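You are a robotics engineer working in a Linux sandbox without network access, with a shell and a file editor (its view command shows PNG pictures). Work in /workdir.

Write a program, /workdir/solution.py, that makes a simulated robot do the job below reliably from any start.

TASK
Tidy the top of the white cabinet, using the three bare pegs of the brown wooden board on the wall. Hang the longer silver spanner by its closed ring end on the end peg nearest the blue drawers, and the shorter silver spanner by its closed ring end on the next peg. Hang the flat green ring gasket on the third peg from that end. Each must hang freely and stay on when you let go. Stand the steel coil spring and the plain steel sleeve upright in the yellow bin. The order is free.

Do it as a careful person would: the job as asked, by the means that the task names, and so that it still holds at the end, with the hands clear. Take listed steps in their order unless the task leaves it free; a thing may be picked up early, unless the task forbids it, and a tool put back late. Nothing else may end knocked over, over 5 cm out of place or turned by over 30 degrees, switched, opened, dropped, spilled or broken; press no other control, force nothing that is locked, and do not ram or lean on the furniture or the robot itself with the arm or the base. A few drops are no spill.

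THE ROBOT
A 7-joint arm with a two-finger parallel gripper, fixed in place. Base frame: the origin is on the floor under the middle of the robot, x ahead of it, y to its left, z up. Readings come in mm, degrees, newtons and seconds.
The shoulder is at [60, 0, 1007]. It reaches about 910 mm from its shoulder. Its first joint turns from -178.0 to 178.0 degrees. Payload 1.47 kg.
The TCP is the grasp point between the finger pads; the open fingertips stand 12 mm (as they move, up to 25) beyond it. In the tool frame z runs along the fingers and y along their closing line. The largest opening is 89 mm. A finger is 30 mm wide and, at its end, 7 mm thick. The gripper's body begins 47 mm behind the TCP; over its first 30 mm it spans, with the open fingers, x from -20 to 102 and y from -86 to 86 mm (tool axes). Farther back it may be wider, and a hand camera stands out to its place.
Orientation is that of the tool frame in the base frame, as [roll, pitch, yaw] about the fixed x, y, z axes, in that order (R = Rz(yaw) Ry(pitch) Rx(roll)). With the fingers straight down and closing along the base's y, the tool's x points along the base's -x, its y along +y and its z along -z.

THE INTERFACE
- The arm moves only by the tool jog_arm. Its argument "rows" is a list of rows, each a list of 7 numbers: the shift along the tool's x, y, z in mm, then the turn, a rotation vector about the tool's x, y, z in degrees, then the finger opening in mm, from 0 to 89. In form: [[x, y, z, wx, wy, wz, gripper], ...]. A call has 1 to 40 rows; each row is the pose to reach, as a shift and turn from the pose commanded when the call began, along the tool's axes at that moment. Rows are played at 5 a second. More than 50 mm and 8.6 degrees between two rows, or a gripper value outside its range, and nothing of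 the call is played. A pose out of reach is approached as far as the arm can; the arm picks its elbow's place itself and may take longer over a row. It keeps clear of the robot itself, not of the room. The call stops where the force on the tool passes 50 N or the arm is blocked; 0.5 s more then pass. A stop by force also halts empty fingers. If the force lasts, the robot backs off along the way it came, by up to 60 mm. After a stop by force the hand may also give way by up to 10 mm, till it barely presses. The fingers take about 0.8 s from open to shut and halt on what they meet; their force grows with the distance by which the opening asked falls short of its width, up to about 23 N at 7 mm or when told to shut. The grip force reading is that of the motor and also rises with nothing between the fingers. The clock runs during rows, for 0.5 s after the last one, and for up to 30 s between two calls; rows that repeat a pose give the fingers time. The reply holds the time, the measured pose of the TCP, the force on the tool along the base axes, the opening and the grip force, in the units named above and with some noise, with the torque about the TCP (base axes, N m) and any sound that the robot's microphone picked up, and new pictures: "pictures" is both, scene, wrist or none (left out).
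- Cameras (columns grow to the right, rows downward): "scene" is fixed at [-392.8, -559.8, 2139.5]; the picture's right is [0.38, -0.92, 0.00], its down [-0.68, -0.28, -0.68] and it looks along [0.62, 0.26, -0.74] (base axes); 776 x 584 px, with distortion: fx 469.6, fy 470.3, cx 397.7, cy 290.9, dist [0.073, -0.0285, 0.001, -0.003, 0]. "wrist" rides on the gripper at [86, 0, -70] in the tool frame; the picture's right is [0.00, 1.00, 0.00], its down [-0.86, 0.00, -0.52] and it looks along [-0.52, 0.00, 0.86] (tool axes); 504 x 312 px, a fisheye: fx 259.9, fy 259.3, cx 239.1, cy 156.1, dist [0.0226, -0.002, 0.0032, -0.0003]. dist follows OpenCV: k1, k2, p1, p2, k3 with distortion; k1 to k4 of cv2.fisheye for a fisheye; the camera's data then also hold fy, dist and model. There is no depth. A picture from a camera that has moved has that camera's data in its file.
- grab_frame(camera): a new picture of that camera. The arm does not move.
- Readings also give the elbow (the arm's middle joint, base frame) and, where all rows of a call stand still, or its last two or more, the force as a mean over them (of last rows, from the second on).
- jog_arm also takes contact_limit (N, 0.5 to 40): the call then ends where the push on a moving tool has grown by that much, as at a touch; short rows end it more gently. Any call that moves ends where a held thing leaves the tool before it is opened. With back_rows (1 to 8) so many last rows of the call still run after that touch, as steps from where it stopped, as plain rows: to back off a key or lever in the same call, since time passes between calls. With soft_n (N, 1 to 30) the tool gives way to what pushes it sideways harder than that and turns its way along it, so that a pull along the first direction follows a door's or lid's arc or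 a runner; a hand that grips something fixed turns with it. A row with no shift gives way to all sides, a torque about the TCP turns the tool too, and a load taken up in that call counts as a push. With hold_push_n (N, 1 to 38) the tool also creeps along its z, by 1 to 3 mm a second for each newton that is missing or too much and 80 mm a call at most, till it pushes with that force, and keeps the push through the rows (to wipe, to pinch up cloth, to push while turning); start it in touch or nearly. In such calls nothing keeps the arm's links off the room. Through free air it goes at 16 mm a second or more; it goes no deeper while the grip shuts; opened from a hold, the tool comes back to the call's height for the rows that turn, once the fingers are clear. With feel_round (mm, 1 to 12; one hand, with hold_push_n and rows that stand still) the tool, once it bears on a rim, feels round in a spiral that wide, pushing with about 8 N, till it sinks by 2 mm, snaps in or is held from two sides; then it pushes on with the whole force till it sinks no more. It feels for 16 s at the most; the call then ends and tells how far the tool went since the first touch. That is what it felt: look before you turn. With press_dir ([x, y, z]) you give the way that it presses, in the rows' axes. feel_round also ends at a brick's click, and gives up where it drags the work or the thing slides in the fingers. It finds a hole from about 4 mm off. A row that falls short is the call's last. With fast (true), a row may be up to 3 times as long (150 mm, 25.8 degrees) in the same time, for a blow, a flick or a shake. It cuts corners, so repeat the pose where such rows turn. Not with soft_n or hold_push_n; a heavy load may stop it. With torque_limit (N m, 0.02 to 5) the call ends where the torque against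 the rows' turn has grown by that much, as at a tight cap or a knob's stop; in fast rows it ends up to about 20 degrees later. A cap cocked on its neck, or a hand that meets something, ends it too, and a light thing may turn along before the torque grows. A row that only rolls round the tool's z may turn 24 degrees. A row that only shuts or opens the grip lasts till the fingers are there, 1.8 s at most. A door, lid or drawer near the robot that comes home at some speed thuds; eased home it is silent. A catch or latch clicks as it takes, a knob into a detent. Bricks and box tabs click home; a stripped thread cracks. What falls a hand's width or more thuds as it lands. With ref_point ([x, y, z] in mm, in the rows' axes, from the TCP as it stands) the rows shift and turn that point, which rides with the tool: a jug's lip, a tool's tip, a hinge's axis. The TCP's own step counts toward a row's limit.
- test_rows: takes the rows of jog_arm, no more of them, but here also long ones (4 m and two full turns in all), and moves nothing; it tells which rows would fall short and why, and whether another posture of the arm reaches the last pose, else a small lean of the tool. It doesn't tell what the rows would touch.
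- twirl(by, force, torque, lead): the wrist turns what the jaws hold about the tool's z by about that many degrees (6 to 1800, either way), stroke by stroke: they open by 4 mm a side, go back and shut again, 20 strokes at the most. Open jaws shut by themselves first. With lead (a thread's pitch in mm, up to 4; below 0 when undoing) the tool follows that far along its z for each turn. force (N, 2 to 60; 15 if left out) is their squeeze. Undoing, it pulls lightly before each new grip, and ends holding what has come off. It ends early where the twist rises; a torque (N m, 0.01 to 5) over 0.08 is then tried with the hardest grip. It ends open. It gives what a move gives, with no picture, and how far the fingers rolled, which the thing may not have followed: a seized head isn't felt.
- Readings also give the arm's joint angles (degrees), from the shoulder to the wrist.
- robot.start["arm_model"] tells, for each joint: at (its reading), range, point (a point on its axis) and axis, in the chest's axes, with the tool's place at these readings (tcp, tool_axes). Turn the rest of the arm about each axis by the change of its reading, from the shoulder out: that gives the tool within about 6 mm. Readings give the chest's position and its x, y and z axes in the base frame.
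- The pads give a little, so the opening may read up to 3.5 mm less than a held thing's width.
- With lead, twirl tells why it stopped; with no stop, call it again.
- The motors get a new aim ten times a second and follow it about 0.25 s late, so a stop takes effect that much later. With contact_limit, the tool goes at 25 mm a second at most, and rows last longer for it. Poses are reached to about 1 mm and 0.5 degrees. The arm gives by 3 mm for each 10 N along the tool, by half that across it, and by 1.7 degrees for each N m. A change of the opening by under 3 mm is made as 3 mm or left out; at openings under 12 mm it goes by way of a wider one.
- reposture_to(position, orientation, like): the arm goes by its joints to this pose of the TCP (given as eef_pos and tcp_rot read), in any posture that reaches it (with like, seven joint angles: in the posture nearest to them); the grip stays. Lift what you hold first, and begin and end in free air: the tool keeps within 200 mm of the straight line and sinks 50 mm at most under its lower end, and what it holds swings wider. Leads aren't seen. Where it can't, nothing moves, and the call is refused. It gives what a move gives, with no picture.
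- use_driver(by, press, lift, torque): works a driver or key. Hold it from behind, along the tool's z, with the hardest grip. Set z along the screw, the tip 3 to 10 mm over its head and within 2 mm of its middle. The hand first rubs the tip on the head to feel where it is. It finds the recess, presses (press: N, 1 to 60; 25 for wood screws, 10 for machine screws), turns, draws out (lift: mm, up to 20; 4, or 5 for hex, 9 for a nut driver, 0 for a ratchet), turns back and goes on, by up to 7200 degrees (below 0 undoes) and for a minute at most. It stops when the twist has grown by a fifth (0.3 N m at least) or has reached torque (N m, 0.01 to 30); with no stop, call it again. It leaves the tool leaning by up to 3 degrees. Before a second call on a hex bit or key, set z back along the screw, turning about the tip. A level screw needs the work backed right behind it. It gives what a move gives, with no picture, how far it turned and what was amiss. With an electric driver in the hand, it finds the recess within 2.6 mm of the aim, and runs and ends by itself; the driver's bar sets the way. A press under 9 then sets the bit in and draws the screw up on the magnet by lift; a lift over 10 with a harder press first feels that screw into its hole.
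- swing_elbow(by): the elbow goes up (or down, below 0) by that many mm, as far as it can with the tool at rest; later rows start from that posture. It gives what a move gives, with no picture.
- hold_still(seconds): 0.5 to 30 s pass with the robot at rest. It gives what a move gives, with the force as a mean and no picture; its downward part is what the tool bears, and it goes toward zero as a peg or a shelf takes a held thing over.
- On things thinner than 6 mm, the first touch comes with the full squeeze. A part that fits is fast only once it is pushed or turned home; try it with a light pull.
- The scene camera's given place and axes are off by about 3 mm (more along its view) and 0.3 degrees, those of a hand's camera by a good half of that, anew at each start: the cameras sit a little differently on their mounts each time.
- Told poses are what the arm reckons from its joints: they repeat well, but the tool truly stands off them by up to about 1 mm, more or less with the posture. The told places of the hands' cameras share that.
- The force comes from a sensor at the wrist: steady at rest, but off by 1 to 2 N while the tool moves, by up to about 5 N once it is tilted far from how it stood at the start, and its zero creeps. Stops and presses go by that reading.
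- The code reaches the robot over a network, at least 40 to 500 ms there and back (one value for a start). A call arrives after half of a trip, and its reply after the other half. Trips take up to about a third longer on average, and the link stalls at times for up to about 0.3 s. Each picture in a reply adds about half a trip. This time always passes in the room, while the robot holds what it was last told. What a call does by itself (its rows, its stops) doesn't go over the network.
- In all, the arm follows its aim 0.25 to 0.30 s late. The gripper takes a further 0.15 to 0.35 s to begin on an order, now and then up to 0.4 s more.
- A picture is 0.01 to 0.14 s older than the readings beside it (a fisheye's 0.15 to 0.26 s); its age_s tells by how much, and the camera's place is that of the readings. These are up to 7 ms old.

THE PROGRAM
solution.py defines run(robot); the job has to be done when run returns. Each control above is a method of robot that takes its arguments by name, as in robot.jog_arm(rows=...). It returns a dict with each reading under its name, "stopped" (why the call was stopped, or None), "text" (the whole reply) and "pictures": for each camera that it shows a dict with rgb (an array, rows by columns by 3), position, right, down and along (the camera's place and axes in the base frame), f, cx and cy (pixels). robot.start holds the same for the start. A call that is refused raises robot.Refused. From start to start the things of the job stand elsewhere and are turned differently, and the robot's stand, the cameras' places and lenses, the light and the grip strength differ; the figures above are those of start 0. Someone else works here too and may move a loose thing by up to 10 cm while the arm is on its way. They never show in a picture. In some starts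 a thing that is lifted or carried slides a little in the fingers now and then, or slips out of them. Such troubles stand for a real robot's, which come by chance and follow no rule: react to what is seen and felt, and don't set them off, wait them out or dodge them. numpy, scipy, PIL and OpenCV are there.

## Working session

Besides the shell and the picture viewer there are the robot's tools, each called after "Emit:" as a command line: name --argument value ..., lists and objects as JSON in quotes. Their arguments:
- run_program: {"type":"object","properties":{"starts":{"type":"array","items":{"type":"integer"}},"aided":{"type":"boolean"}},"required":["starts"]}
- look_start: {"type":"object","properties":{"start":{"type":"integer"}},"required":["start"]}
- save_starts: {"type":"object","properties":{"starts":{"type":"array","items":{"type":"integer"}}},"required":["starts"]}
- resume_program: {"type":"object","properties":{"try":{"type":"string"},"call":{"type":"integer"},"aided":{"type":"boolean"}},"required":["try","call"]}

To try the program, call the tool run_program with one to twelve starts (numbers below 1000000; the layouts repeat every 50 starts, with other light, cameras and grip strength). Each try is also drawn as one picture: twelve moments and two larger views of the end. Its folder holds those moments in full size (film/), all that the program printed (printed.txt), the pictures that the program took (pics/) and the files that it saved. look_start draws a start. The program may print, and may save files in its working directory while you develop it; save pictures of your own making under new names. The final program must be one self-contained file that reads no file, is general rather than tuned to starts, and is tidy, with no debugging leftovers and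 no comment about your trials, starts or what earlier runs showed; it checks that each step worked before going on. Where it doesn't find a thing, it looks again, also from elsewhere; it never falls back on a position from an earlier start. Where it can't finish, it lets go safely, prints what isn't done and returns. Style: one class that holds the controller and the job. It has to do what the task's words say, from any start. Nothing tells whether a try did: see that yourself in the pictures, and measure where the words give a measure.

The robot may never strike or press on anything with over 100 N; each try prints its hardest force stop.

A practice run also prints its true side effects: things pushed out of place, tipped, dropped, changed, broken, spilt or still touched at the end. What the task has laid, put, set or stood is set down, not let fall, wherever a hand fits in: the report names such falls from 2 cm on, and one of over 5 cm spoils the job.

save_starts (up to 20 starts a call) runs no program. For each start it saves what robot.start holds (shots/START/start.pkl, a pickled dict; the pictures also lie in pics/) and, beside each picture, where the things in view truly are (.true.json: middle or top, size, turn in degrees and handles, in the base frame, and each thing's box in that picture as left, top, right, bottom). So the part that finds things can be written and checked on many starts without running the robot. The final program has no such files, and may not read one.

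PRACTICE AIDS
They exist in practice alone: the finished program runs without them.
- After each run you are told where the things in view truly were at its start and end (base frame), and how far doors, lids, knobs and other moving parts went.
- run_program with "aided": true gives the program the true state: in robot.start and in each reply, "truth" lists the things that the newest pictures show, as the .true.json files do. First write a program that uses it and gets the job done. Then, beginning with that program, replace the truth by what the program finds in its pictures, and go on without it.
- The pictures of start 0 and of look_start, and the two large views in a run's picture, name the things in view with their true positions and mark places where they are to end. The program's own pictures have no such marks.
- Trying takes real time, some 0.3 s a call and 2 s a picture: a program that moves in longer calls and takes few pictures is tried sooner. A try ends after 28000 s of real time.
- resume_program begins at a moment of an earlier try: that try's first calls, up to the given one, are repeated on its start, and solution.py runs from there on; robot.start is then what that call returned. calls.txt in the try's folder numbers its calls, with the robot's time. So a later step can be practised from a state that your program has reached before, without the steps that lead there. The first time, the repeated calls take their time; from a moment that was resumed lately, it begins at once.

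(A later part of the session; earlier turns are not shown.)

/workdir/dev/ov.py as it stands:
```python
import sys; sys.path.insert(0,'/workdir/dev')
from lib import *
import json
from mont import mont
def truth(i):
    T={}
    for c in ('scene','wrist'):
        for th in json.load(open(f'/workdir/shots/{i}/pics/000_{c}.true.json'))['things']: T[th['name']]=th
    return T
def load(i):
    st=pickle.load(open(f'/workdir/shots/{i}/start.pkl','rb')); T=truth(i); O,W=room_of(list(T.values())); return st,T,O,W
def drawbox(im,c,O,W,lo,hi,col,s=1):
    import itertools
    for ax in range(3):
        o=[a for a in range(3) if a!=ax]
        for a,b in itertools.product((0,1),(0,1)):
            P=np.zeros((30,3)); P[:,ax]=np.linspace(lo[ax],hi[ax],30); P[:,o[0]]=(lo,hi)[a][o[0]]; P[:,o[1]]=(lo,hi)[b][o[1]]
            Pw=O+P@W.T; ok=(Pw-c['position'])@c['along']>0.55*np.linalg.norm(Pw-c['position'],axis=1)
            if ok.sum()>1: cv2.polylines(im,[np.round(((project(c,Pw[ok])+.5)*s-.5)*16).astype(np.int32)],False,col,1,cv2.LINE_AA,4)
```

Emit:
run_program --starts '[120,121,122,123,124,125,126,127,128,129]' --aided true

```text
start 120: the program ran to its end; ended at 595 s after 310 calls; force stops 0; side effects: none; picture: runs/055_start120/film.png
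truly, at the start (base frame, mm): twenty-two millimeter ring spanner middle [643.0, -106.0, 903.0], turned 120.0 degrees; seal ring board sixth peg top [525.0, 544.0, 1404.0], turned -90.0 degrees; fourteen millimeter ring spanner middle [421.0, -156.0, 903.0], turned -13.0 degrees; seal ring board fifth peg top [395.0, 544.0, 1404.0], turned -90.0 degrees; ring gasket middle [453.0, -300.0, 901.0], turned -52.0 degrees; seal ring board fourth peg top [265.0, 544.0, 1404.0], turned -90.0 degrees; seal spring middle [743.0, -291.0, 925.0], turned -110.0 degrees; yellow parts bin middle [559.0, -560.0, 935.0], turned -21.0 degrees; sleeve for shrinking middle [837.0, -126.0, 935.0], turned 16.0 degrees; o-ring drawer bank number thirty-one drawer middle [733.0, 38.0, 1251.0], slid to 0.0 (shut 0.0, open 158.0); o-ring drawer bank number twenty-five drawer middle [733.0, 38.0, 1346.0], slid to 0.0 (shut 0.0, open 158.0); o-ring drawer bank number thirty-two drawer middle [733.0, -117.0, 1251.0], slid to 0.0 (shut 0.0, open 158.0); o-ring drawer bank number twenty-six drawer middle [733.0, -117.0, 1346.0], slid to 0.0 (shut 0.0, open 158.0)
truly, at the end (base frame, mm): twenty-two millimeter ring spanner middle [525.0, 547.0, 1267.0], turned 44.0 degrees; seal ring board sixth peg top [525.0, 544.0, 1404.0], turned -90.0 degrees; fourteen millimeter ring spanner middle [395.0, 546.0, 1311.0], turned 109.0 degrees; seal ring board fifth peg top [395.0, 544.0, 1404.0], turned -90.0 degrees; ring gasket middle [264.0, 540.0, 1374.0], turned 0.0 degrees; seal ring board fourth peg top [265.0, 544.0, 1404.0], turned -90.0 degrees; seal spring middle [571.0, -598.0, 929.0], turned -100.0 degrees; yellow parts bin middle [559.0, -560.0, 935.0], turned -21.0 degrees; sleeve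 for shrinking middle [571.0, -535.0, 939.0], turned -20.0 degrees; o-ring middle [135.0, 545.0, 1379.0], turned -180.0 degrees; o-ring middle [135.0, 561.0, 1379.0], turned 180.0 degrees; o-ring middle [5.0, 545.0, 1379.0], turned -180.0 degrees; o-ring middle [5.0, 561.0, 1379.0], turned 180.0 degrees
truly, parts that move: o-ring drawer bank number thirty-one drawer slides from 0 (shut) to 158 (open) mm: 0 at the start, 0 to 0 on the way, 0 at the end; o-ring drawer bank number twenty-five drawer slides from 0 (shut) to 158 (open) mm: 0 at the start, 0 to 0 on the way, 0 at the end; o-ring drawer bank number thirty-two drawer slides from 0 (shut) to 158 (open) mm: 0 at the start, 0 to 0 on the way, 0 at the end; o-ring drawer bank number twenty-six drawer slides from 0 (shut) to 158 (open) mm: 0 at the start, 0 to 0 on the way, 0 at the end; o-ring drawer bank number thirty-three drawer slides from 0 (shut) to 158 (open) mm: 0 at the start, 0 to 0 on the way, 0 at the end; o-ring drawer bank number twenty-seven drawer slides from 0 (shut) to 158 (open) mm: 0 at the start, 0 to 0 on the way, 0 at the end; o-ring drawer bank number twenty drawer slides from 0 (shut) to 158 (open) mm: 0 at the start, 0 to 0 on the way, 0 at the end; o-ring drawer bank number thirty-four drawer slides from 0 (shut) to 158 (open) mm: 0 at the start, 0 to 0 on the way, 0 at the end
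Setback: the hand touched something on its way in. [245]
All is done. [311]
real 827s robot 594s calls 311

start 121: the program ran to its end; ended at 525 s after 304 calls; force stops 0; side effects: none; picture: runs/055_start121/film.png
truly, at the start (base frame, mm): twenty-two millimeter ring spanner middle [466.0, -120.0, 903.0], turned 0.0 degrees; seal ring board sixth peg top [475.0, 494.0, 1404.0], turned -90.0 degrees; fourteen millimeter ring spanner middle [417.0, -230.0, 903.0], turned 17.0 degrees; seal ring board fifth peg top [345.0, 494.0, 1404.0], turned -90.0 degrees; ring gasket middle [383.0, -350.0, 901.0], turned -162.0 degrees; seal ring board fourth peg top [215.0, 494.0, 1404.0], turned -90.0 degrees; seal spring middle [669.0, -397.0, 925.0], turned 92.0 degrees; yellow parts bin middle [509.0, -621.0, 935.0], turned -128.0 degrees; sleeve for shrinking middle [743.0, -431.0, 935.0], turned 148.0 degrees; o-ring drawer bank number thirty-one drawer middle [683.0, -12.0, 1251.0], slid to 0.0 (shut 0.0, open 158.0); o-ring drawer bank number twenty-five drawer middle [683.0, -12.0, 1346.0], slid to 0.0 (shut 0.0, open 158.0); o-ring drawer bank number thirty-two drawer middle [683.0, -167.0, 1251.0], slid to 0.0 (shut 0.0, open 158.0); o-ring drawer bank number twenty-six drawer middle [683.0, -167.0, 1346.0], slid to 0.0 (shut 0.0, open 158.0); o-ring drawer bank number nineteen drawer middle [683.0, -12.0, 1441.0], slid to 0.0 (shut 0.0, open 158.0); o-ring drawer bank number twenty drawer middle [683.0, -167.0, 1441.0], slid to 0.0 (shut 0.0, open 158.0)
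truly, at the end (base frame, mm): twenty-two millimeter ring spanner middle [475.0, 495.0, 1267.0], turned -78.0 degrees; seal ring board sixth peg top [475.0, 494.0, 1404.0], turned -90.0 degrees; fourteen millimeter ring spanner middle [345.0, 495.0, 1311.0], turned -166.0 degrees; seal ring board fifth peg top [345.0, 494.0, 1404.0], turned -90.0 degrees; ring gasket middle [216.0, 489.0, 1370.0], turned 179.0 degrees; seal ring board fourth peg top [215.0, 494.0, 1404.0], turned -90.0 degrees; seal spring middle [481.0, -602.0, 929.0], turned 50.0 degrees; yellow parts bin middle [509.0, -621.0, 935.0], turned -128.0 degrees; sleeve for shrinking middle [529.0, -640.0, 939.0], turned 85.0 degrees; o-ring middle [85.0, 495.0, 1379.0], turned -180.0 degrees; o-ring middle [85.0, 511.0, 1379.0], turned 180.0 degrees; o-ring middle [-45.0, 495.0, 1379.0], turned -180.0 degrees; o-ring middle [-45.0, 511.0, 1379.0], turned 180.0 degrees
truly, parts that move: o-ring drawer bank number thirty-one drawer slides from 0 (shut) to 158 (open) mm: 0 at the start, 0 to 0 on the way, 0 at the end; o-ring drawer bank number twenty-five drawer slides from 0 (shut) to 158 (open) mm: 0 at the start, 0 to 0 on the way, 0 at the end; o-ring drawer bank number thirty-two drawer slides from 0 (shut) to 158 (open) mm: 0 at the start, 0 to 0 on the way, 0 at the end; o-ring drawer bank number twenty-six drawer slides from 0 (shut) to 158 (open) mm: 0 at the start, 0 to 0 on the way, 0 at the end; o-ring drawer bank number nineteen drawer slides from 0 (shut) to 158 (open) mm: 0 at the start, 0 to 0 on the way, 0 at the end; o-ring drawer bank number twenty drawer slides from 0 (shut) to 158 (open) mm: 0 at the start, 0 to 0 on the way, 0 at the end; o-ring drawer bank number thirteen drawer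 slides from 0 (shut) to 158 (open) mm: 0 at the start, 0 to 0 on the way, 0 at the end; o-ring drawer bank number thirty-three drawer slides from 0 (shut) to 158 (open) mm: 0 at the start, 0 to 0 on the way, 0 at the end
Setback: the shorter spanner left the fingers. [97]
All is done. [305]
real 712s robot 525s calls 305

start 122: the program ran to its end; ended at 445 s after 272 calls; force stops 0; side effects: none; picture: runs/055_start122/film.png
truly, at the start (base frame, mm): twenty-two millimeter ring spanner middle [351.0, -417.0, 903.0], turned -45.0 degrees; seal ring board sixth peg top [756.0, 13.0, 1404.0], turned -135.0 degrees; fourteen millimeter ring spanner middle [251.0, -459.0, 903.0], turned -45.0 degrees; seal ring board fifth peg top [664.0, 105.0, 1404.0], turned -135.0 degrees; ring gasket middle [111.0, -524.0, 901.0], turned 52.0 degrees; seal ring board fourth peg top [572.0, 197.0, 1404.0], turned -135.0 degrees; seal spring middle [150.0, -752.0, 925.0], turned -151.0 degrees; yellow parts bin middle [5.0, -830.0, 935.0], turned 16.0 degrees; sleeve for shrinking middle [247.0, -780.0, 935.0], turned -69.0 degrees; o-ring middle [481.0, 290.0, 1379.0], turned 135.0 degrees; o-ring middle [492.0, 301.0, 1379.0], turned 135.0 degrees
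truly, at the end (base frame, mm): twenty-two millimeter ring spanner middle [758.0, 15.0, 1267.0], turned -47.0 degrees; seal ring board sixth peg top [756.0, 13.0, 1404.0], turned -135.0 degrees; fourteen millimeter ring spanner middle [665.0, 107.0, 1311.0], turned -153.0 degrees; seal ring board fifth peg top [664.0, 105.0, 1404.0], turned -135.0 degrees; ring gasket middle [568.0, 193.0, 1370.0], turned 21.0 degrees; seal ring board fourth peg top [572.0, 197.0, 1404.0], turned -135.0 degrees; seal spring middle [-2.0, -806.0, 929.0], turned -148.0 degrees; yellow parts bin middle [5.0, -830.0, 935.0], turned 16.0 degrees; sleeve for shrinking middle [23.0, -889.0, 939.0], turned -104.0 degrees; o-ring middle [481.0, 290.0, 1379.0], turned 135.0 degrees; o-ring middle [492.0, 301.0, 1379.0], turned 135.0 degrees; o-ring middle [389.0, 382.0, 1379.0], turned 135.0 degrees; o-ring middle [400.0, 393.0, 1379.0], turned 135.0 degrees
truly, parts that move: o-ring drawer bank number nineteen drawer slides from 0 (shut) to 158 (open) mm: 0 at the start, 0 to 0 on the way, 0 at the end; o-ring drawer bank number twenty-five drawer slides from 0 (shut) to 158 (open) mm: 0 at the start, 0 to 0 on the way, 0 at the end; o-ring drawer bank number thirty-two drawer slides from 0 (shut) to 158 (open) mm: 0 at the start, 0 to 0 on the way, 0 at the end; o-ring drawer bank number thirty-three drawer slides from 0 (shut) to 158 (open) mm: 0 at the start, 0 to 0 on the way, 0 at the end; o-ring drawer bank number twenty-six drawer slides from 0 (shut) to 158 (open) mm: 0 at the start, 0 to 0 on the way, 0 at the end; o-ring drawer bank number thirty-one drawer slides from 0 (shut) to 158 (open) mm: 0 at the start, 0 to 0 on the way, 0 at the end; o-ring drawer bank number twenty-seven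 drawer slides from 0 (shut) to 158 (open) mm: 0 at the start, 0 to 0 on the way, 0 at the end; o-ring drawer bank number twenty drawer slides from 0 (shut) to 158 (open) mm: 0 at the start, 0 to 0 on the way, 0 at the end
All is done. [273]
real 643s robot 445s calls 273

start 123: the program ran to its end; ended at 470 s after 299 calls; force stops 0; side effects: none; picture: runs/055_start123/film.png
truly, at the start (base frame, mm): twenty-two millimeter ring spanner middle [428.0, -340.0, 903.0], turned -45.0 degrees; seal ring board sixth peg top [827.0, 84.0, 1404.0], turned -135.0 degrees; fourteen millimeter ring spanner middle [323.0, -425.0, 903.0], turned 136.0 degrees; seal ring board fifth peg top [735.0, 176.0, 1404.0], turned -135.0 degrees; ring gasket middle [166.0, -426.0, 901.0], turned -67.0 degrees; seal ring board fourth peg top [643.0, 268.0, 1404.0], turned -135.0 degrees; seal spring middle [140.0, -570.0, 925.0], turned -77.0 degrees; yellow parts bin middle [303.0, -744.0, 935.0], turned -129.0 degrees; sleeve for shrinking middle [313.0, -545.0, 935.0], turned 0.0 degrees; o-ring middle [552.0, 361.0, 1379.0], turned 135.0 degrees
truly, at the end (base frame, mm): twenty-two millimeter ring spanner middle [827.0, 85.0, 1267.0], turned 115.0 degrees; seal ring board sixth peg top [827.0, 84.0, 1404.0], turned -135.0 degrees; fourteen millimeter ring spanner middle [735.0, 177.0, 1311.0], turned 21.0 degrees; seal ring board fifth peg top [735.0, 176.0, 1404.0], turned -135.0 degrees; ring gasket middle [641.0, 267.0, 1370.0], turned -44.0 degrees; seal ring board fourth peg top [643.0, 268.0, 1404.0], turned -135.0 degrees; seal spring middle [278.0, -724.0, 929.0], turned -53.0 degrees; yellow parts bin middle [303.0, -744.0, 935.0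], turned -129.0 degrees; sleeve for shrinking middle [346.0, -780.0, 939.0], turned 5.0 degrees; o-ring drawer bank number thirty-four drawer middle [287.0, -750.0, 1251.0], slid to 0.0 (shut 0.0, open 158.0); o-ring drawer bank number thirty-three drawer middle [396.0, -640.0, 1251.0], slid to 0.0 (shut 0.0, open 158.0); packing foam middle [184.0, -919.0, 913.0]; seal parts cabinet carbon rings drawer middle [190.0, -544.0, 794.0], slid to 0.0 (shut 0.0, open 396.0); o-ring drawer bank number thirty-five drawer middle [177.0, -859.0, 1251.0], slid to 0.0 (shut 0.0, open 158.0); o-ring drawer bank number twenty-eight drawer middle [287.0, -750.0, 1346.0], slid to 0.0 (shut 0.0, open 158.0); o-ring drawer bank number twenty-seven drawer middle [396.0, -640.0, 1346.0], slid to 0.0 (shut 0.0, open 158.0)
truly, parts that move: o-ring drawer bank number nineteen drawer slides from 0 (shut) to 158 (open) mm: 0 at the start, 0 to 0 on the way, 0 at the end; o-ring drawer bank number thirty-two drawer slides from 0 (shut) to 158 (open) mm: 0 at the start, 0 to 0 on the way, 0 at the end; o-ring drawer bank number thirty-one drawer slides from 0 (shut) to 158 (open) mm: 0 at the start, 0 to 0 on the way, 0 at the end; o-ring drawer bank number twenty-six drawer slides from 0 (shut) to 158 (open) mm: 0 at the start, 0 to 0 on the way, 0 at the end; o-ring drawer bank number twenty-five drawer slides from 0 (shut) to 158 (open) mm: 0 at the start, 0 to 0 on the way, 0 at the end; o-ring drawer bank number thirty-three drawer slides from 0 (shut) to 158 (open) mm: 0 at the start, 0 to 0 on the way, 0 at the end; o-ring drawer bank number twenty drawer slides from 0 (shut) to 158 (open) mm: 0 at the start, 0 to 0 on the way, 0 at the end; o-ring drawer bank number twenty-seven drawer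 slides from 0 (shut) to 158 (open) mm: 0 at the start, 0 to 0 on the way, 0 at the end
All is done. [300]
real 673s robot 469s calls 300

start 124: the program ran to its end; ended at 496 s after 290 calls; force stops 0; side effects: none; picture: runs/055_start124/film.png
truly, at the start (base frame, mm): twenty-two millimeter ring spanner middle [595.0, -76.0, 903.0], turned -1.0 degrees; seal ring board sixth peg top [525.0, 544.0, 1404.0], turned -90.0 degrees; fourteen millimeter ring spanner middle [562.0, -175.0, 903.0], turned -165.0 degrees; seal ring board fifth peg top [395.0, 544.0, 1404.0], turned -90.0 degrees; ring gasket middle [517.0, -289.0, 901.0], turned 156.0 degrees; seal ring board fourth peg top [265.0, 544.0, 1404.0], turned -90.0 degrees; seal spring middle [437.0, -401.0, 925.0], turned -151.0 degrees; yellow parts bin middle [567.0, -579.0, 935.0], turned 11.0 degrees; sleeve for shrinking middle [671.0, -262.0, 935.0], turned 77.0 degrees; o-ring drawer bank number thirty-one drawer middle [733.0, 38.0, 1251.0], slid to 0.0 (shut 0.0, open 158.0); o-ring drawer bank number twenty-five drawer middle [733.0, 38.0, 1346.0], slid to 0.0 (shut 0.0, open 158.0); o-ring drawer bank number thirty-two drawer middle [733.0, -117.0, 1251.0], slid to 0.0 (shut 0.0, open 158.0); o-ring drawer bank number twenty-six drawer middle [733.0, -117.0, 1346.0], slid to 0.0 (shut 0.0, open 158.0)
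truly, at the end (base frame, mm): twenty-two millimeter ring spanner middle [525.0, 546.0, 1266.0], turned 173.0 degrees; seal ring board sixth peg top [525.0, 544.0, 1404.0], turned -90.0 degrees; fourteen millimeter ring spanner middle [395.0, 545.0, 1311.0], turned -122.0 degrees; seal ring board fifth peg top [395.0, 544.0, 1404.0], turned -90.0 degrees; ring gasket middle [265.0, 539.0, 1370.0], turned 179.0 degrees; seal ring board fourth peg top [265.0, 544.0, 1404.0], turned -90.0 degrees; seal spring middle [561.0, -554.0, 929.0], turned 178.0 degrees; yellow parts bin middle [567.0, -579.0, 935.0], turned 11.0 degrees; sleeve for shrinking middle [574.0, -614.0, 939.0], turned 15.0 degrees; o-ring middle [135.0, 545.0, 1379.0], turned -180.0 degrees; o-ring middle [135.0, 561.0, 1379.0], turned 180.0 degrees; o-ring middle [5.0, 545.0, 1379.0], turned -180.0 degrees; o-ring middle [5.0, 561.0, 1379.0], turned 180.0 degrees
truly, parts that move: o-ring drawer bank number thirty-one drawer slides from 0 (shut) to 158 (open) mm: 0 at the start, 0 to 0 on the way, 0 at the end; o-ring drawer bank number twenty-five drawer slides from 0 (shut) to 158 (open) mm: 0 at the start, 0 to 0 on the way, 0 at the end; o-ring drawer bank number thirty-two drawer slides from 0 (shut) to 158 (open) mm: 0 at the start, 0 to 0 on the way, 0 at the end; o-ring drawer bank number twenty-six drawer slides from 0 (shut) to 158 (open) mm: 0 at the start, 0 to 0 on the way, 0 at the end; o-ring drawer bank number thirty-three drawer slides from 0 (shut) to 158 (open) mm: 0 at the start, 0 to 0 on the way, 0 at the end; o-ring drawer bank number twenty-seven drawer slides from 0 (shut) to 158 (open) mm: 0 at the start, 0 to 0 on the way, 0 at the end; o-ring drawer bank number twenty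 drawer slides from 0 (shut) to 158 (open) mm: 0 at the start, 0 to 0 on the way, 0 at the end; o-ring drawer bank number thirty-four drawer slides from 0 (shut) to 158 (open) mm: 0 at the start, 0 to 0 on the way, 0 at the end
Setback: the sleeve is not seen where it was. [191]
All is done. [291]
real 719s robot 495s calls 291

start 125: the program ran to its end; ended at 463 s after 278 calls; force stops 0; side effects: none; picture: runs/055_start125/film.png
truly, at the start (base frame, mm): twenty-two millimeter ring spanner middle [437.0, -319.0, 903.0], turned -43.0 degrees; seal ring board sixth peg top [827.0, 155.0, 1404.0], turned -135.0 degrees; fourteen millimeter ring spanner middle [325.0, -353.0, 903.0], turned -45.0 degrees; seal ring board fifth peg top [735.0, 247.0, 1404.0], turned -135.0 degrees; ring gasket middle [209.0, -424.0, 901.0], turned 4.0 degrees; seal ring board fourth peg top [643.0, 339.0, 1404.0], turned -135.0 degrees; seal spring middle [445.0, -564.0, 925.0], turned 121.0 degrees; yellow parts bin middle [276.0, -670.0, 935.0], turned -91.0 degrees; sleeve for shrinking middle [555.0, -571.0, 935.0], turned -42.0 degrees; o-ring middle [552.0, 432.0, 1379.0], turned 135.0 degrees; o-ring middle [563.0, 443.0, 1379.0], turned 135.0 degrees; o-ring drawer bank number thirty-one drawer middle [616.0, -350.0, 1251.0], slid to 0.0 (shut 0.0, open 158.0)
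truly, at the end (base frame, mm): twenty-two millimeter ring spanner middle [828.0, 156.0, 1267.0], turned -96.0 degrees; seal ring board sixth peg top [827.0, 155.0, 1404.0], turned -135.0 degrees; fourteen millimeter ring spanner middle [737.0, 249.0, 1311.0], turned 128.0 degrees; seal ring board fifth peg top [735.0, 247.0, 1404.0], turned -135.0 degrees; ring gasket middle [641.0, 336.0, 1373.0], turned 136.0 degrees; seal ring board fourth peg top [643.0, 339.0, 1404.0], turned -135.0 degrees; seal spring middle [275.0, -698.0, 929.0], turned 108.0 degrees; yellow parts bin middle [276.0, -670.0, 935.0], turned -91.0 degrees; sleeve for shrinking middle [216.0, -668.0, 939.0], turned -60.0 degrees; o-ring middle [552.0, 432.0, 1379.0], turned 135.0 degrees; o-ring middle [563.0, 443.0, 1379.0], turned 135.0 degrees; o-ring middle [460.0, 523.0, 1379.0], turned 135.0 degrees; o-ring middle [471.0, 535.0, 1379.0], turned 135.0 degrees
truly, parts that move: o-ring drawer bank number thirty-one drawer slides from 0 (shut) to 158 (open) mm: 0 at the start, 0 to 0 on the way, 0 at the end; o-ring drawer bank number nineteen drawer slides from 0 (shut) to 158 (open) mm: 0 at the start, 0 to 0 on the way, 0 at the end; o-ring drawer bank number twenty-five drawer slides from 0 (shut) to 158 (open) mm: 0 at the start, 0 to 0 on the way, 0 at the end; o-ring drawer bank number thirteen drawer slides from 0 (shut) to 158 (open) mm: 0 at the start, 0 to 0 on the way, 0 at the end; o-ring drawer bank number seven drawer slides from 0 (shut) to 158 (open) mm: 0 at the start, 0 to 0 on the way, 0 at the end; o-ring drawer bank number thirty-two drawer slides from 0 (shut) to 158 (open) mm: 0 at the start, 0 to 0 on the way, 0 at the end; o-ring drawer bank number thirty-three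 drawer slides from 0 (shut) to 158 (open) mm: 0 at the start, 0 to 0 on the way, 0 at the end; o-ring drawer bank number twenty-six drawer slides from 0 (shut) to 158 (open) mm: 0 at the start, 0 to 0 on the way, 0 at the end
All is done. [279]
real 672s robot 462s calls 279

start 126: the program ran to its end; ended at 425 s after 264 calls; force stops 0; side effects: none; picture: runs/055_start126/film.png
truly, at the start (base frame, mm): twenty-two millimeter ring spanner middle [405.0, -363.0, 903.0], turned -45.0 degrees; seal ring board sixth peg top [827.0, 84.0, 1404.0], turned -135.0 degrees; fourteen millimeter ring spanner middle [298.0, -356.0, 903.0], turned 130.0 degrees; seal ring board fifth peg top [735.0, 176.0, 1404.0], turned -135.0 degrees; ring gasket middle [238.0, -490.0, 901.0], turned 44.0 degrees; seal ring board fourth peg top [643.0, 268.0, 1404.0], turned -135.0 degrees; seal spring middle [528.0, -509.0, 925.0], turned 78.0 degrees; yellow parts bin middle [155.0, -669.0, 935.0], turned 130.0 degrees; sleeve for shrinking middle [557.0, -660.0, 935.0], turned -161.0 degrees; o-ring middle [552.0, 361.0, 1379.0], turned 135.0 degrees
truly, at the end (base frame, mm): twenty-two millimeter ring spanner middle [827.0, 85.0, 1267.0], turned 163.0 degrees; seal ring board sixth peg top [827.0, 84.0, 1404.0], turned -135.0 degrees; fourteen millimeter ring spanner middle [735.0, 177.0, 1311.0], turned -171.0 degrees; seal ring board fifth peg top [735.0, 176.0, 1404.0], turned -135.0 degrees; ring gasket middle [641.0, 265.0, 1370.0], turned 93.0 degrees; seal ring board fourth peg top [643.0, 268.0, 1404.0], turned -135.0 degrees; seal spring middle [199.0, -666.0, 929.0], turned 77.0 degrees; yellow parts bin middle [155.0, -669.0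, 935.0], turned 130.0 degrees; sleeve for shrinking middle [113.0, -702.0, 939.0], turned 111.0 degrees; o-ring middle [552.0, 361.0, 1379.0], turned 135.0 degrees; o-ring middle [563.0, 372.0, 1379.0], turned 135.0 degrees; o-ring middle [460.0, 453.0, 1379.0], turned 135.0 degrees; o-ring middle [471.0, 464.0, 1379.0], turned 135.0 degrees
truly, parts that move: o-ring drawer bank number nineteen drawer slides from 0 (shut) to 158 (open) mm: 0 at the start, 0 to 0 on the way, 0 at the end; o-ring drawer bank number thirty-two drawer slides from 0 (shut) to 158 (open) mm: 0 at the start, 0 to 0 on the way, 0 at the end; o-ring drawer bank number thirty-one drawer slides from 0 (shut) to 158 (open) mm: 0 at the start, 0 to 0 on the way, 0 at the end; o-ring drawer bank number twenty-six drawer slides from 0 (shut) to 158 (open) mm: 0 at the start, 0 to 0 on the way, 0 at the end; o-ring drawer bank number twenty-five drawer slides from 0 (shut) to 158 (open) mm: 0 at the start, 0 to 0 on the way, 0 at the end; o-ring drawer bank number thirty-three drawer slides from 0 (shut) to 158 (open) mm: 0 at the start, 0 to 0 on the way, 0 at the end; o-ring drawer bank number twenty drawer slides from 0 (shut) to 158 (open) mm: 0 at the start, 0 to 0 on the way, 0 at the end; o-ring drawer bank number twenty-seven drawer slides from 0 (shut) to 158 (open) mm: 0 at the start, 0 to 0 on the way, 0 at the end
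All is done. [265]
real 594s robot 425s calls 265

start 127: the program ran to its end; ended at 471 s after 303 calls; force stops 0; side effects: none; picture: runs/055_start127/film.png
truly, at the start (base frame, mm): twenty-two millimeter ring spanner middle [353.0, -415.0, 903.0], turned -45.0 degrees; seal ring board sixth peg top [756.0, 13.0, 1404.0], turned -135.0 degrees; fourteen millimeter ring spanner middle [269.0, -462.0, 903.0], turned -40.0 degrees; seal ring board fifth peg top [664.0, 105.0, 1404.0], turned -135.0 degrees; ring gasket middle [76.0, -479.0, 901.0], turned -122.0 degrees; seal ring board fourth peg top [572.0, 197.0, 1404.0], turned -135.0 degrees; seal spring middle [199.0, -562.0, 925.0], turned 164.0 degrees; yellow parts bin middle [39.0, -776.0, 935.0], turned -90.0 degrees; sleeve for shrinking middle [256.0, -669.0, 935.0], turned -97.0 degrees; o-ring middle [481.0, 290.0, 1379.0], turned 135.0 degrees; o-ring middle [492.0, 301.0, 1379.0], turned 135.0 degrees; o-ring middle [297.0, 474.0, 1379.0], turned 135.0 degrees; o-ring middle [309.0, 485.0, 1379.0], turned 135.0 degrees
truly, at the end (base frame, mm): twenty-two millimeter ring spanner middle [757.0, 14.0, 1267.0], turned -110.0 degrees; seal ring board sixth peg top [756.0, 13.0, 1404.0], turned -135.0 degrees; fourteen millimeter ring spanner middle [665.0, 106.0, 1311.0], turned -5.0 degrees; seal ring board fifth peg top [664.0, 105.0, 1404.0], turned -135.0 degrees; ring gasket middle [570.0, 196.0, 1370.0], turned 150.0 degrees; seal ring board fourth peg top [572.0, 197.0, 1404.0], turned -135.0 degrees; seal spring middle [69.0, -803.0, 929.0], turned 144.0 degrees; yellow parts bin middle [39.0, -776.0, 935.0], turned -90.0 degrees; sleeve for shrinking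 middle [69.0, -749.0, 939.0], turned -112.0 degrees; o-ring middle [481.0, 290.0, 1379.0], turned 135.0 degrees; o-ring middle [492.0, 301.0, 1379.0], turned 135.0 degrees; o-ring middle [389.0, 382.0, 1379.0], turned 135.0 degrees; o-ring middle [400.0, 393.0, 1379.0], turned 135.0 degrees
truly, parts that move: o-ring drawer bank number thirty-one drawer slides from 0 (shut) to 158 (open) mm: 0 at the start, 0 to 0 on the way, 0 at the end; o-ring drawer bank number thirty-two drawer slides from 0 (shut) to 158 (open) mm: 0 at the start, 0 to 0 on the way, 0 at the end; o-ring drawer bank number twenty-five drawer slides from 0 (shut) to 158 (open) mm: 0 at the start, 0 to 0 on the way, 0 at the end; o-ring drawer bank number twenty-six drawer slides from 0 (shut) to 158 (open) mm: 0 at the start, 0 to 0 on the way, 0 at the end; o-ring drawer bank number nineteen drawer slides from 0 (shut) to 158 (open) mm: 0 at the start, 0 to 0 on the way, 0 at the end; o-ring drawer bank number twenty drawer slides from 0 (shut) to 158 (open) mm: 0 at the start, 0 to 0 on the way, 0 at the end; o-ring drawer bank number thirty-three drawer slides from 0 (shut) to 158 (open) mm: 0 at the start, 0 to 0 on the way, 0 at the end; o-ring drawer bank number twenty-seven drawer slides from 0 (shut) to 158 (open) mm: 0 at the start, 0 to 0 on the way, 0 at the end
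Setback: the shorter spanner left the fingers. [104]
All is done. [304]
real 653s robot 471s calls 304

start 128: the program ran to its end; ended at 659 s after 398 calls; force stops 0; side effects: none; picture: runs/055_start128/film.png
truly, at the start (base frame, mm): twenty-two millimeter ring spanner middle [585.0, -33.0, 903.0], turned 177.0 degrees; seal ring board sixth peg top [525.0, 544.0, 1404.0], turned -90.0 degrees; fourteen millimeter ring spanner middle [502.0, -140.0, 903.0], turned 0.0 degrees; seal ring board fifth peg top [395.0, 544.0, 1404.0], turned -90.0 degrees; ring gasket middle [470.0, -266.0, 901.0], turned 93.0 degrees; seal ring board fourth peg top [265.0, 544.0, 1404.0], turned -90.0 degrees; seal spring middle [609.0, -206.0, 925.0], turned 135.0 degrees; yellow parts bin middle [734.0, -402.0, 935.0], turned 147.0 degrees; sleeve for shrinking middle [827.0, -110.0, 935.0], turned 32.0 degrees; o-ring drawer bank number thirty-one drawer middle [733.0, 38.0, 1251.0], slid to 0.0 (shut 0.0, open 158.0); o-ring drawer bank number twenty-five drawer middle [733.0, 38.0, 1346.0], slid to 0.0 (shut 0.0, open 158.0); o-ring drawer bank number thirty-two drawer middle [733.0, -117.0, 1251.0], slid to 0.0 (shut 0.0, open 158.0); o-ring drawer bank number nineteen drawer middle [733.0, 38.0, 1441.0], slid to 0.0 (shut 0.0, open 158.0); o-ring drawer bank number twenty-six drawer middle [733.0, -117.0, 1346.0], slid to 0.0 (shut 0.0, open 158.0); o-ring drawer bank number twenty drawer middle [733.0, -117.0, 1441.0], slid to 0.0 (shut 0.0, open 158.0); o-ring drawer bank number thirteen drawer middle [733.0, 38.0, 1536.0], slid to 0.0 (shut 0.0, open 158.0)
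truly, at the end (base frame, mm): twenty-two millimeter ring spanner middle [525.0, 547.0, 1267.0], turned -173.0 degrees; seal ring board sixth peg top [525.0, 544.0, 1404.0], turned -90.0 degrees; fourteen millimeter ring spanner middle [395.0, 546.0, 1311.0], turned 83.0 degrees; seal ring board fifth peg top [395.0, 544.0, 1404.0], turned -90.0 degrees; ring gasket middle [265.0, 539.0, 1370.0], turned 76.0 degrees; seal ring board fourth peg top [265.0, 544.0, 1404.0], turned -90.0 degrees; seal spring middle [777.0, -388.0, 929.0], turned 106.0 degrees; yellow parts bin middle [734.0, -402.0, 935.0], turned 147.0 degrees; sleeve for shrinking middle [721.0, -424.0, 939.0], turned 72.0 degrees; o-ring middle [135.0, 545.0, 1379.0], turned -180.0 degrees; o-ring middle [135.0, 561.0, 1379.0], turned 180.0 degrees; o-ring middle [5.0, 545.0, 1379.0], turned -180.0 degrees; o-ring middle [5.0, 561.0, 1379.0], turned 180.0 degrees
truly, parts that move: o-ring drawer bank number thirty-one drawer slides from 0 (shut) to 158 (open) mm: 0 at the start, 0 to 0 on the way, 0 at the end; o-ring drawer bank number twenty-five drawer slides from 0 (shut) to 158 (open) mm: 0 at the start, 0 to 0 on the way, 0 at the end; o-ring drawer bank number thirty-two drawer slides from 0 (shut) to 158 (open) mm: 0 at the start, 0 to 0 on the way, 0 at the end; o-ring drawer bank number nineteen drawer slides from 0 (shut) to 158 (open) mm: 0 at the start, 0 to 0 on the way, 0 at the end; o-ring drawer bank number twenty-six drawer slides from 0 (shut) to 158 (open) mm: 0 at the start, 0 to 0 on the way, 0 at the end; o-ring drawer bank number twenty drawer slides from 0 (shut) to 158 (open) mm: 0 at the start, 0 to 0 on the way, 0 at the end; o-ring drawer bank number thirteen drawer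 slides from 0 (shut) to 158 (open) mm: 0 at the start, 0 to 0 on the way, 0 at the end; o-ring drawer bank number thirty-three drawer slides from 0 (shut) to 158 (open) mm: 0 at the start, 0 to 0 on the way, 0 at the end
Setback: the longer spanner left the fingers. [39]
Setback: the sleeve left the fingers. [326]
All is done. [399]
real 905s robot 658s calls 399

start 129: the program ran to its end; ended at 462 s after 276 calls; force stops 0; side effects: none; picture: runs/055_start129/film.png
truly, at the start (base frame, mm): twenty-two millimeter ring spanner middle [493.0, -97.0, 903.0], turned 0.0 degrees; seal ring board sixth peg top [475.0, 494.0, 1404.0], turned -90.0 degrees; fourteen millimeter ring spanner middle [364.0, -201.0, 903.0], turned 24.0 degrees; seal ring board fifth peg top [345.0, 494.0, 1404.0], turned -90.0 degrees; ring gasket middle [365.0, -356.0, 901.0], turned -77.0 degrees; seal ring board fourth peg top [215.0, 494.0, 1404.0], turned -90.0 degrees; seal spring middle [705.0, -148.0, 925.0], turned 164.0 degrees; yellow parts bin middle [566.0, -631.0, 935.0], turned -18.0 degrees; sleeve for shrinking middle [672.0, -271.0, 935.0], turned 71.0 degrees; o-ring drawer bank number thirty-one drawer middle [683.0, -12.0, 1251.0], slid to 0.0 (shut 0.0, open 158.0); o-ring drawer bank number twenty-five drawer middle [683.0, -12.0, 1346.0], slid to 0.0 (shut 0.0, open 158.0); o-ring drawer bank number thirty-two drawer middle [683.0, -167.0, 1251.0], slid to 0.0 (shut 0.0, open 158.0); o-ring drawer bank number twenty-six drawer middle [683.0, -167.0, 1346.0], slid to 0.0 (shut 0.0, open 158.0); o-ring drawer bank number nineteen drawer middle [683.0, -12.0, 1441.0], slid to 0.0 (shut 0.0, open 158.0)
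truly, at the end (base frame, mm): twenty-two millimeter ring spanner middle [475.0, 496.0, 1267.0], turned -18.0 degrees; seal ring board sixth peg top [475.0, 494.0, 1404.0], turned -90.0 degrees; fourteen millimeter ring spanner middle [345.0, 497.0, 1311.0], turned -142.0 degrees; seal ring board fifth peg top [345.0, 494.0, 1404.0], turned -90.0 degrees; ring gasket middle [215.0, 493.0, 1370.0], turned -180.0 degrees; seal ring board fourth peg top [215.0, 494.0, 1404.0], turned -90.0 degrees; seal spring middle [574.0, -606.0, 929.0], turned 147.0 degrees; yellow parts bin middle [566.0, -631.0, 935.0], turned -18.0 degrees; sleeve for shrinking middle [548.0, -691.0, 939.0], turned 20.0 degrees; o-ring middle [85.0, 495.0, 1379.0], turned -180.0 degrees; o-ring middle [85.0, 511.0, 1379.0], turned 180.0 degrees; o-ring middle [-45.0, 495.0, 1379.0], turned -180.0 degrees; o-ring middle [-45.0, 511.0, 1379.0], turned 180.0 degrees
truly, parts that move: o-ring drawer bank number thirty-one drawer slides from 0 (shut) to 158 (open) mm: 0 at the start, 0 to 0 on the way, 0 at the end; o-ring drawer bank number twenty-five drawer slides from 0 (shut) to 158 (open) mm: 0 at the start, 0 to 0 on the way, 0 at the end; o-ring drawer bank number thirty-two drawer slides from 0 (shut) to 158 (open) mm: 0 at the start, 0 to 0 on the way, 0 at the end; o-ring drawer bank number twenty-six drawer slides from 0 (shut) to 158 (open) mm: 0 at the start, 0 to 0 on the way, 0 at the end; o-ring drawer bank number nineteen drawer slides from 0 (shut) to 158 (open) mm: 0 at the start, 0 to 0 on the way, 0 at the end; o-ring drawer bank number thirty-three drawer slides from 0 (shut) to 158 (open) mm: 0 at the start, 0 to 0 on the way, 0 at the end; o-ring drawer bank number twenty-seven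 drawer slides from 0 (shut) to 158 (open) mm: 0 at the start, 0 to 0 on the way, 0 at the end; o-ring drawer bank number twenty drawer slides from 0 (shut) to 158 (open) mm: 0 at the start, 0 to 0 on the way, 0 at the end
All is done. [277]
real 644s robot 462s calls 277
```

```bash
cd /workdir; ls; wc -l src/*; python dev/off.py; wc dev/main.py; ls runs | tail -15; cat solution.py
```

```text
dev
pics
runs
shots
solution.py
src
start0
   213 src/a_head.py
   178 src/b_vision.py
   391 src/c_motion.py
   433 src/d_see.py
   330 src/e_plan.py
   301 src/f_job.py
  1846 total
  1846  12574 100681 dev/main.py
050_start119
051_start112
052_start118
053_start115
054_start106
055_start120
055_start121
055_start122
055_start123
055_start124
055_start125
055_start126
055_start127
055_start128
055_start129
import sys; sys.path.insert(0,'/workdir/dev')
from traced import run
```

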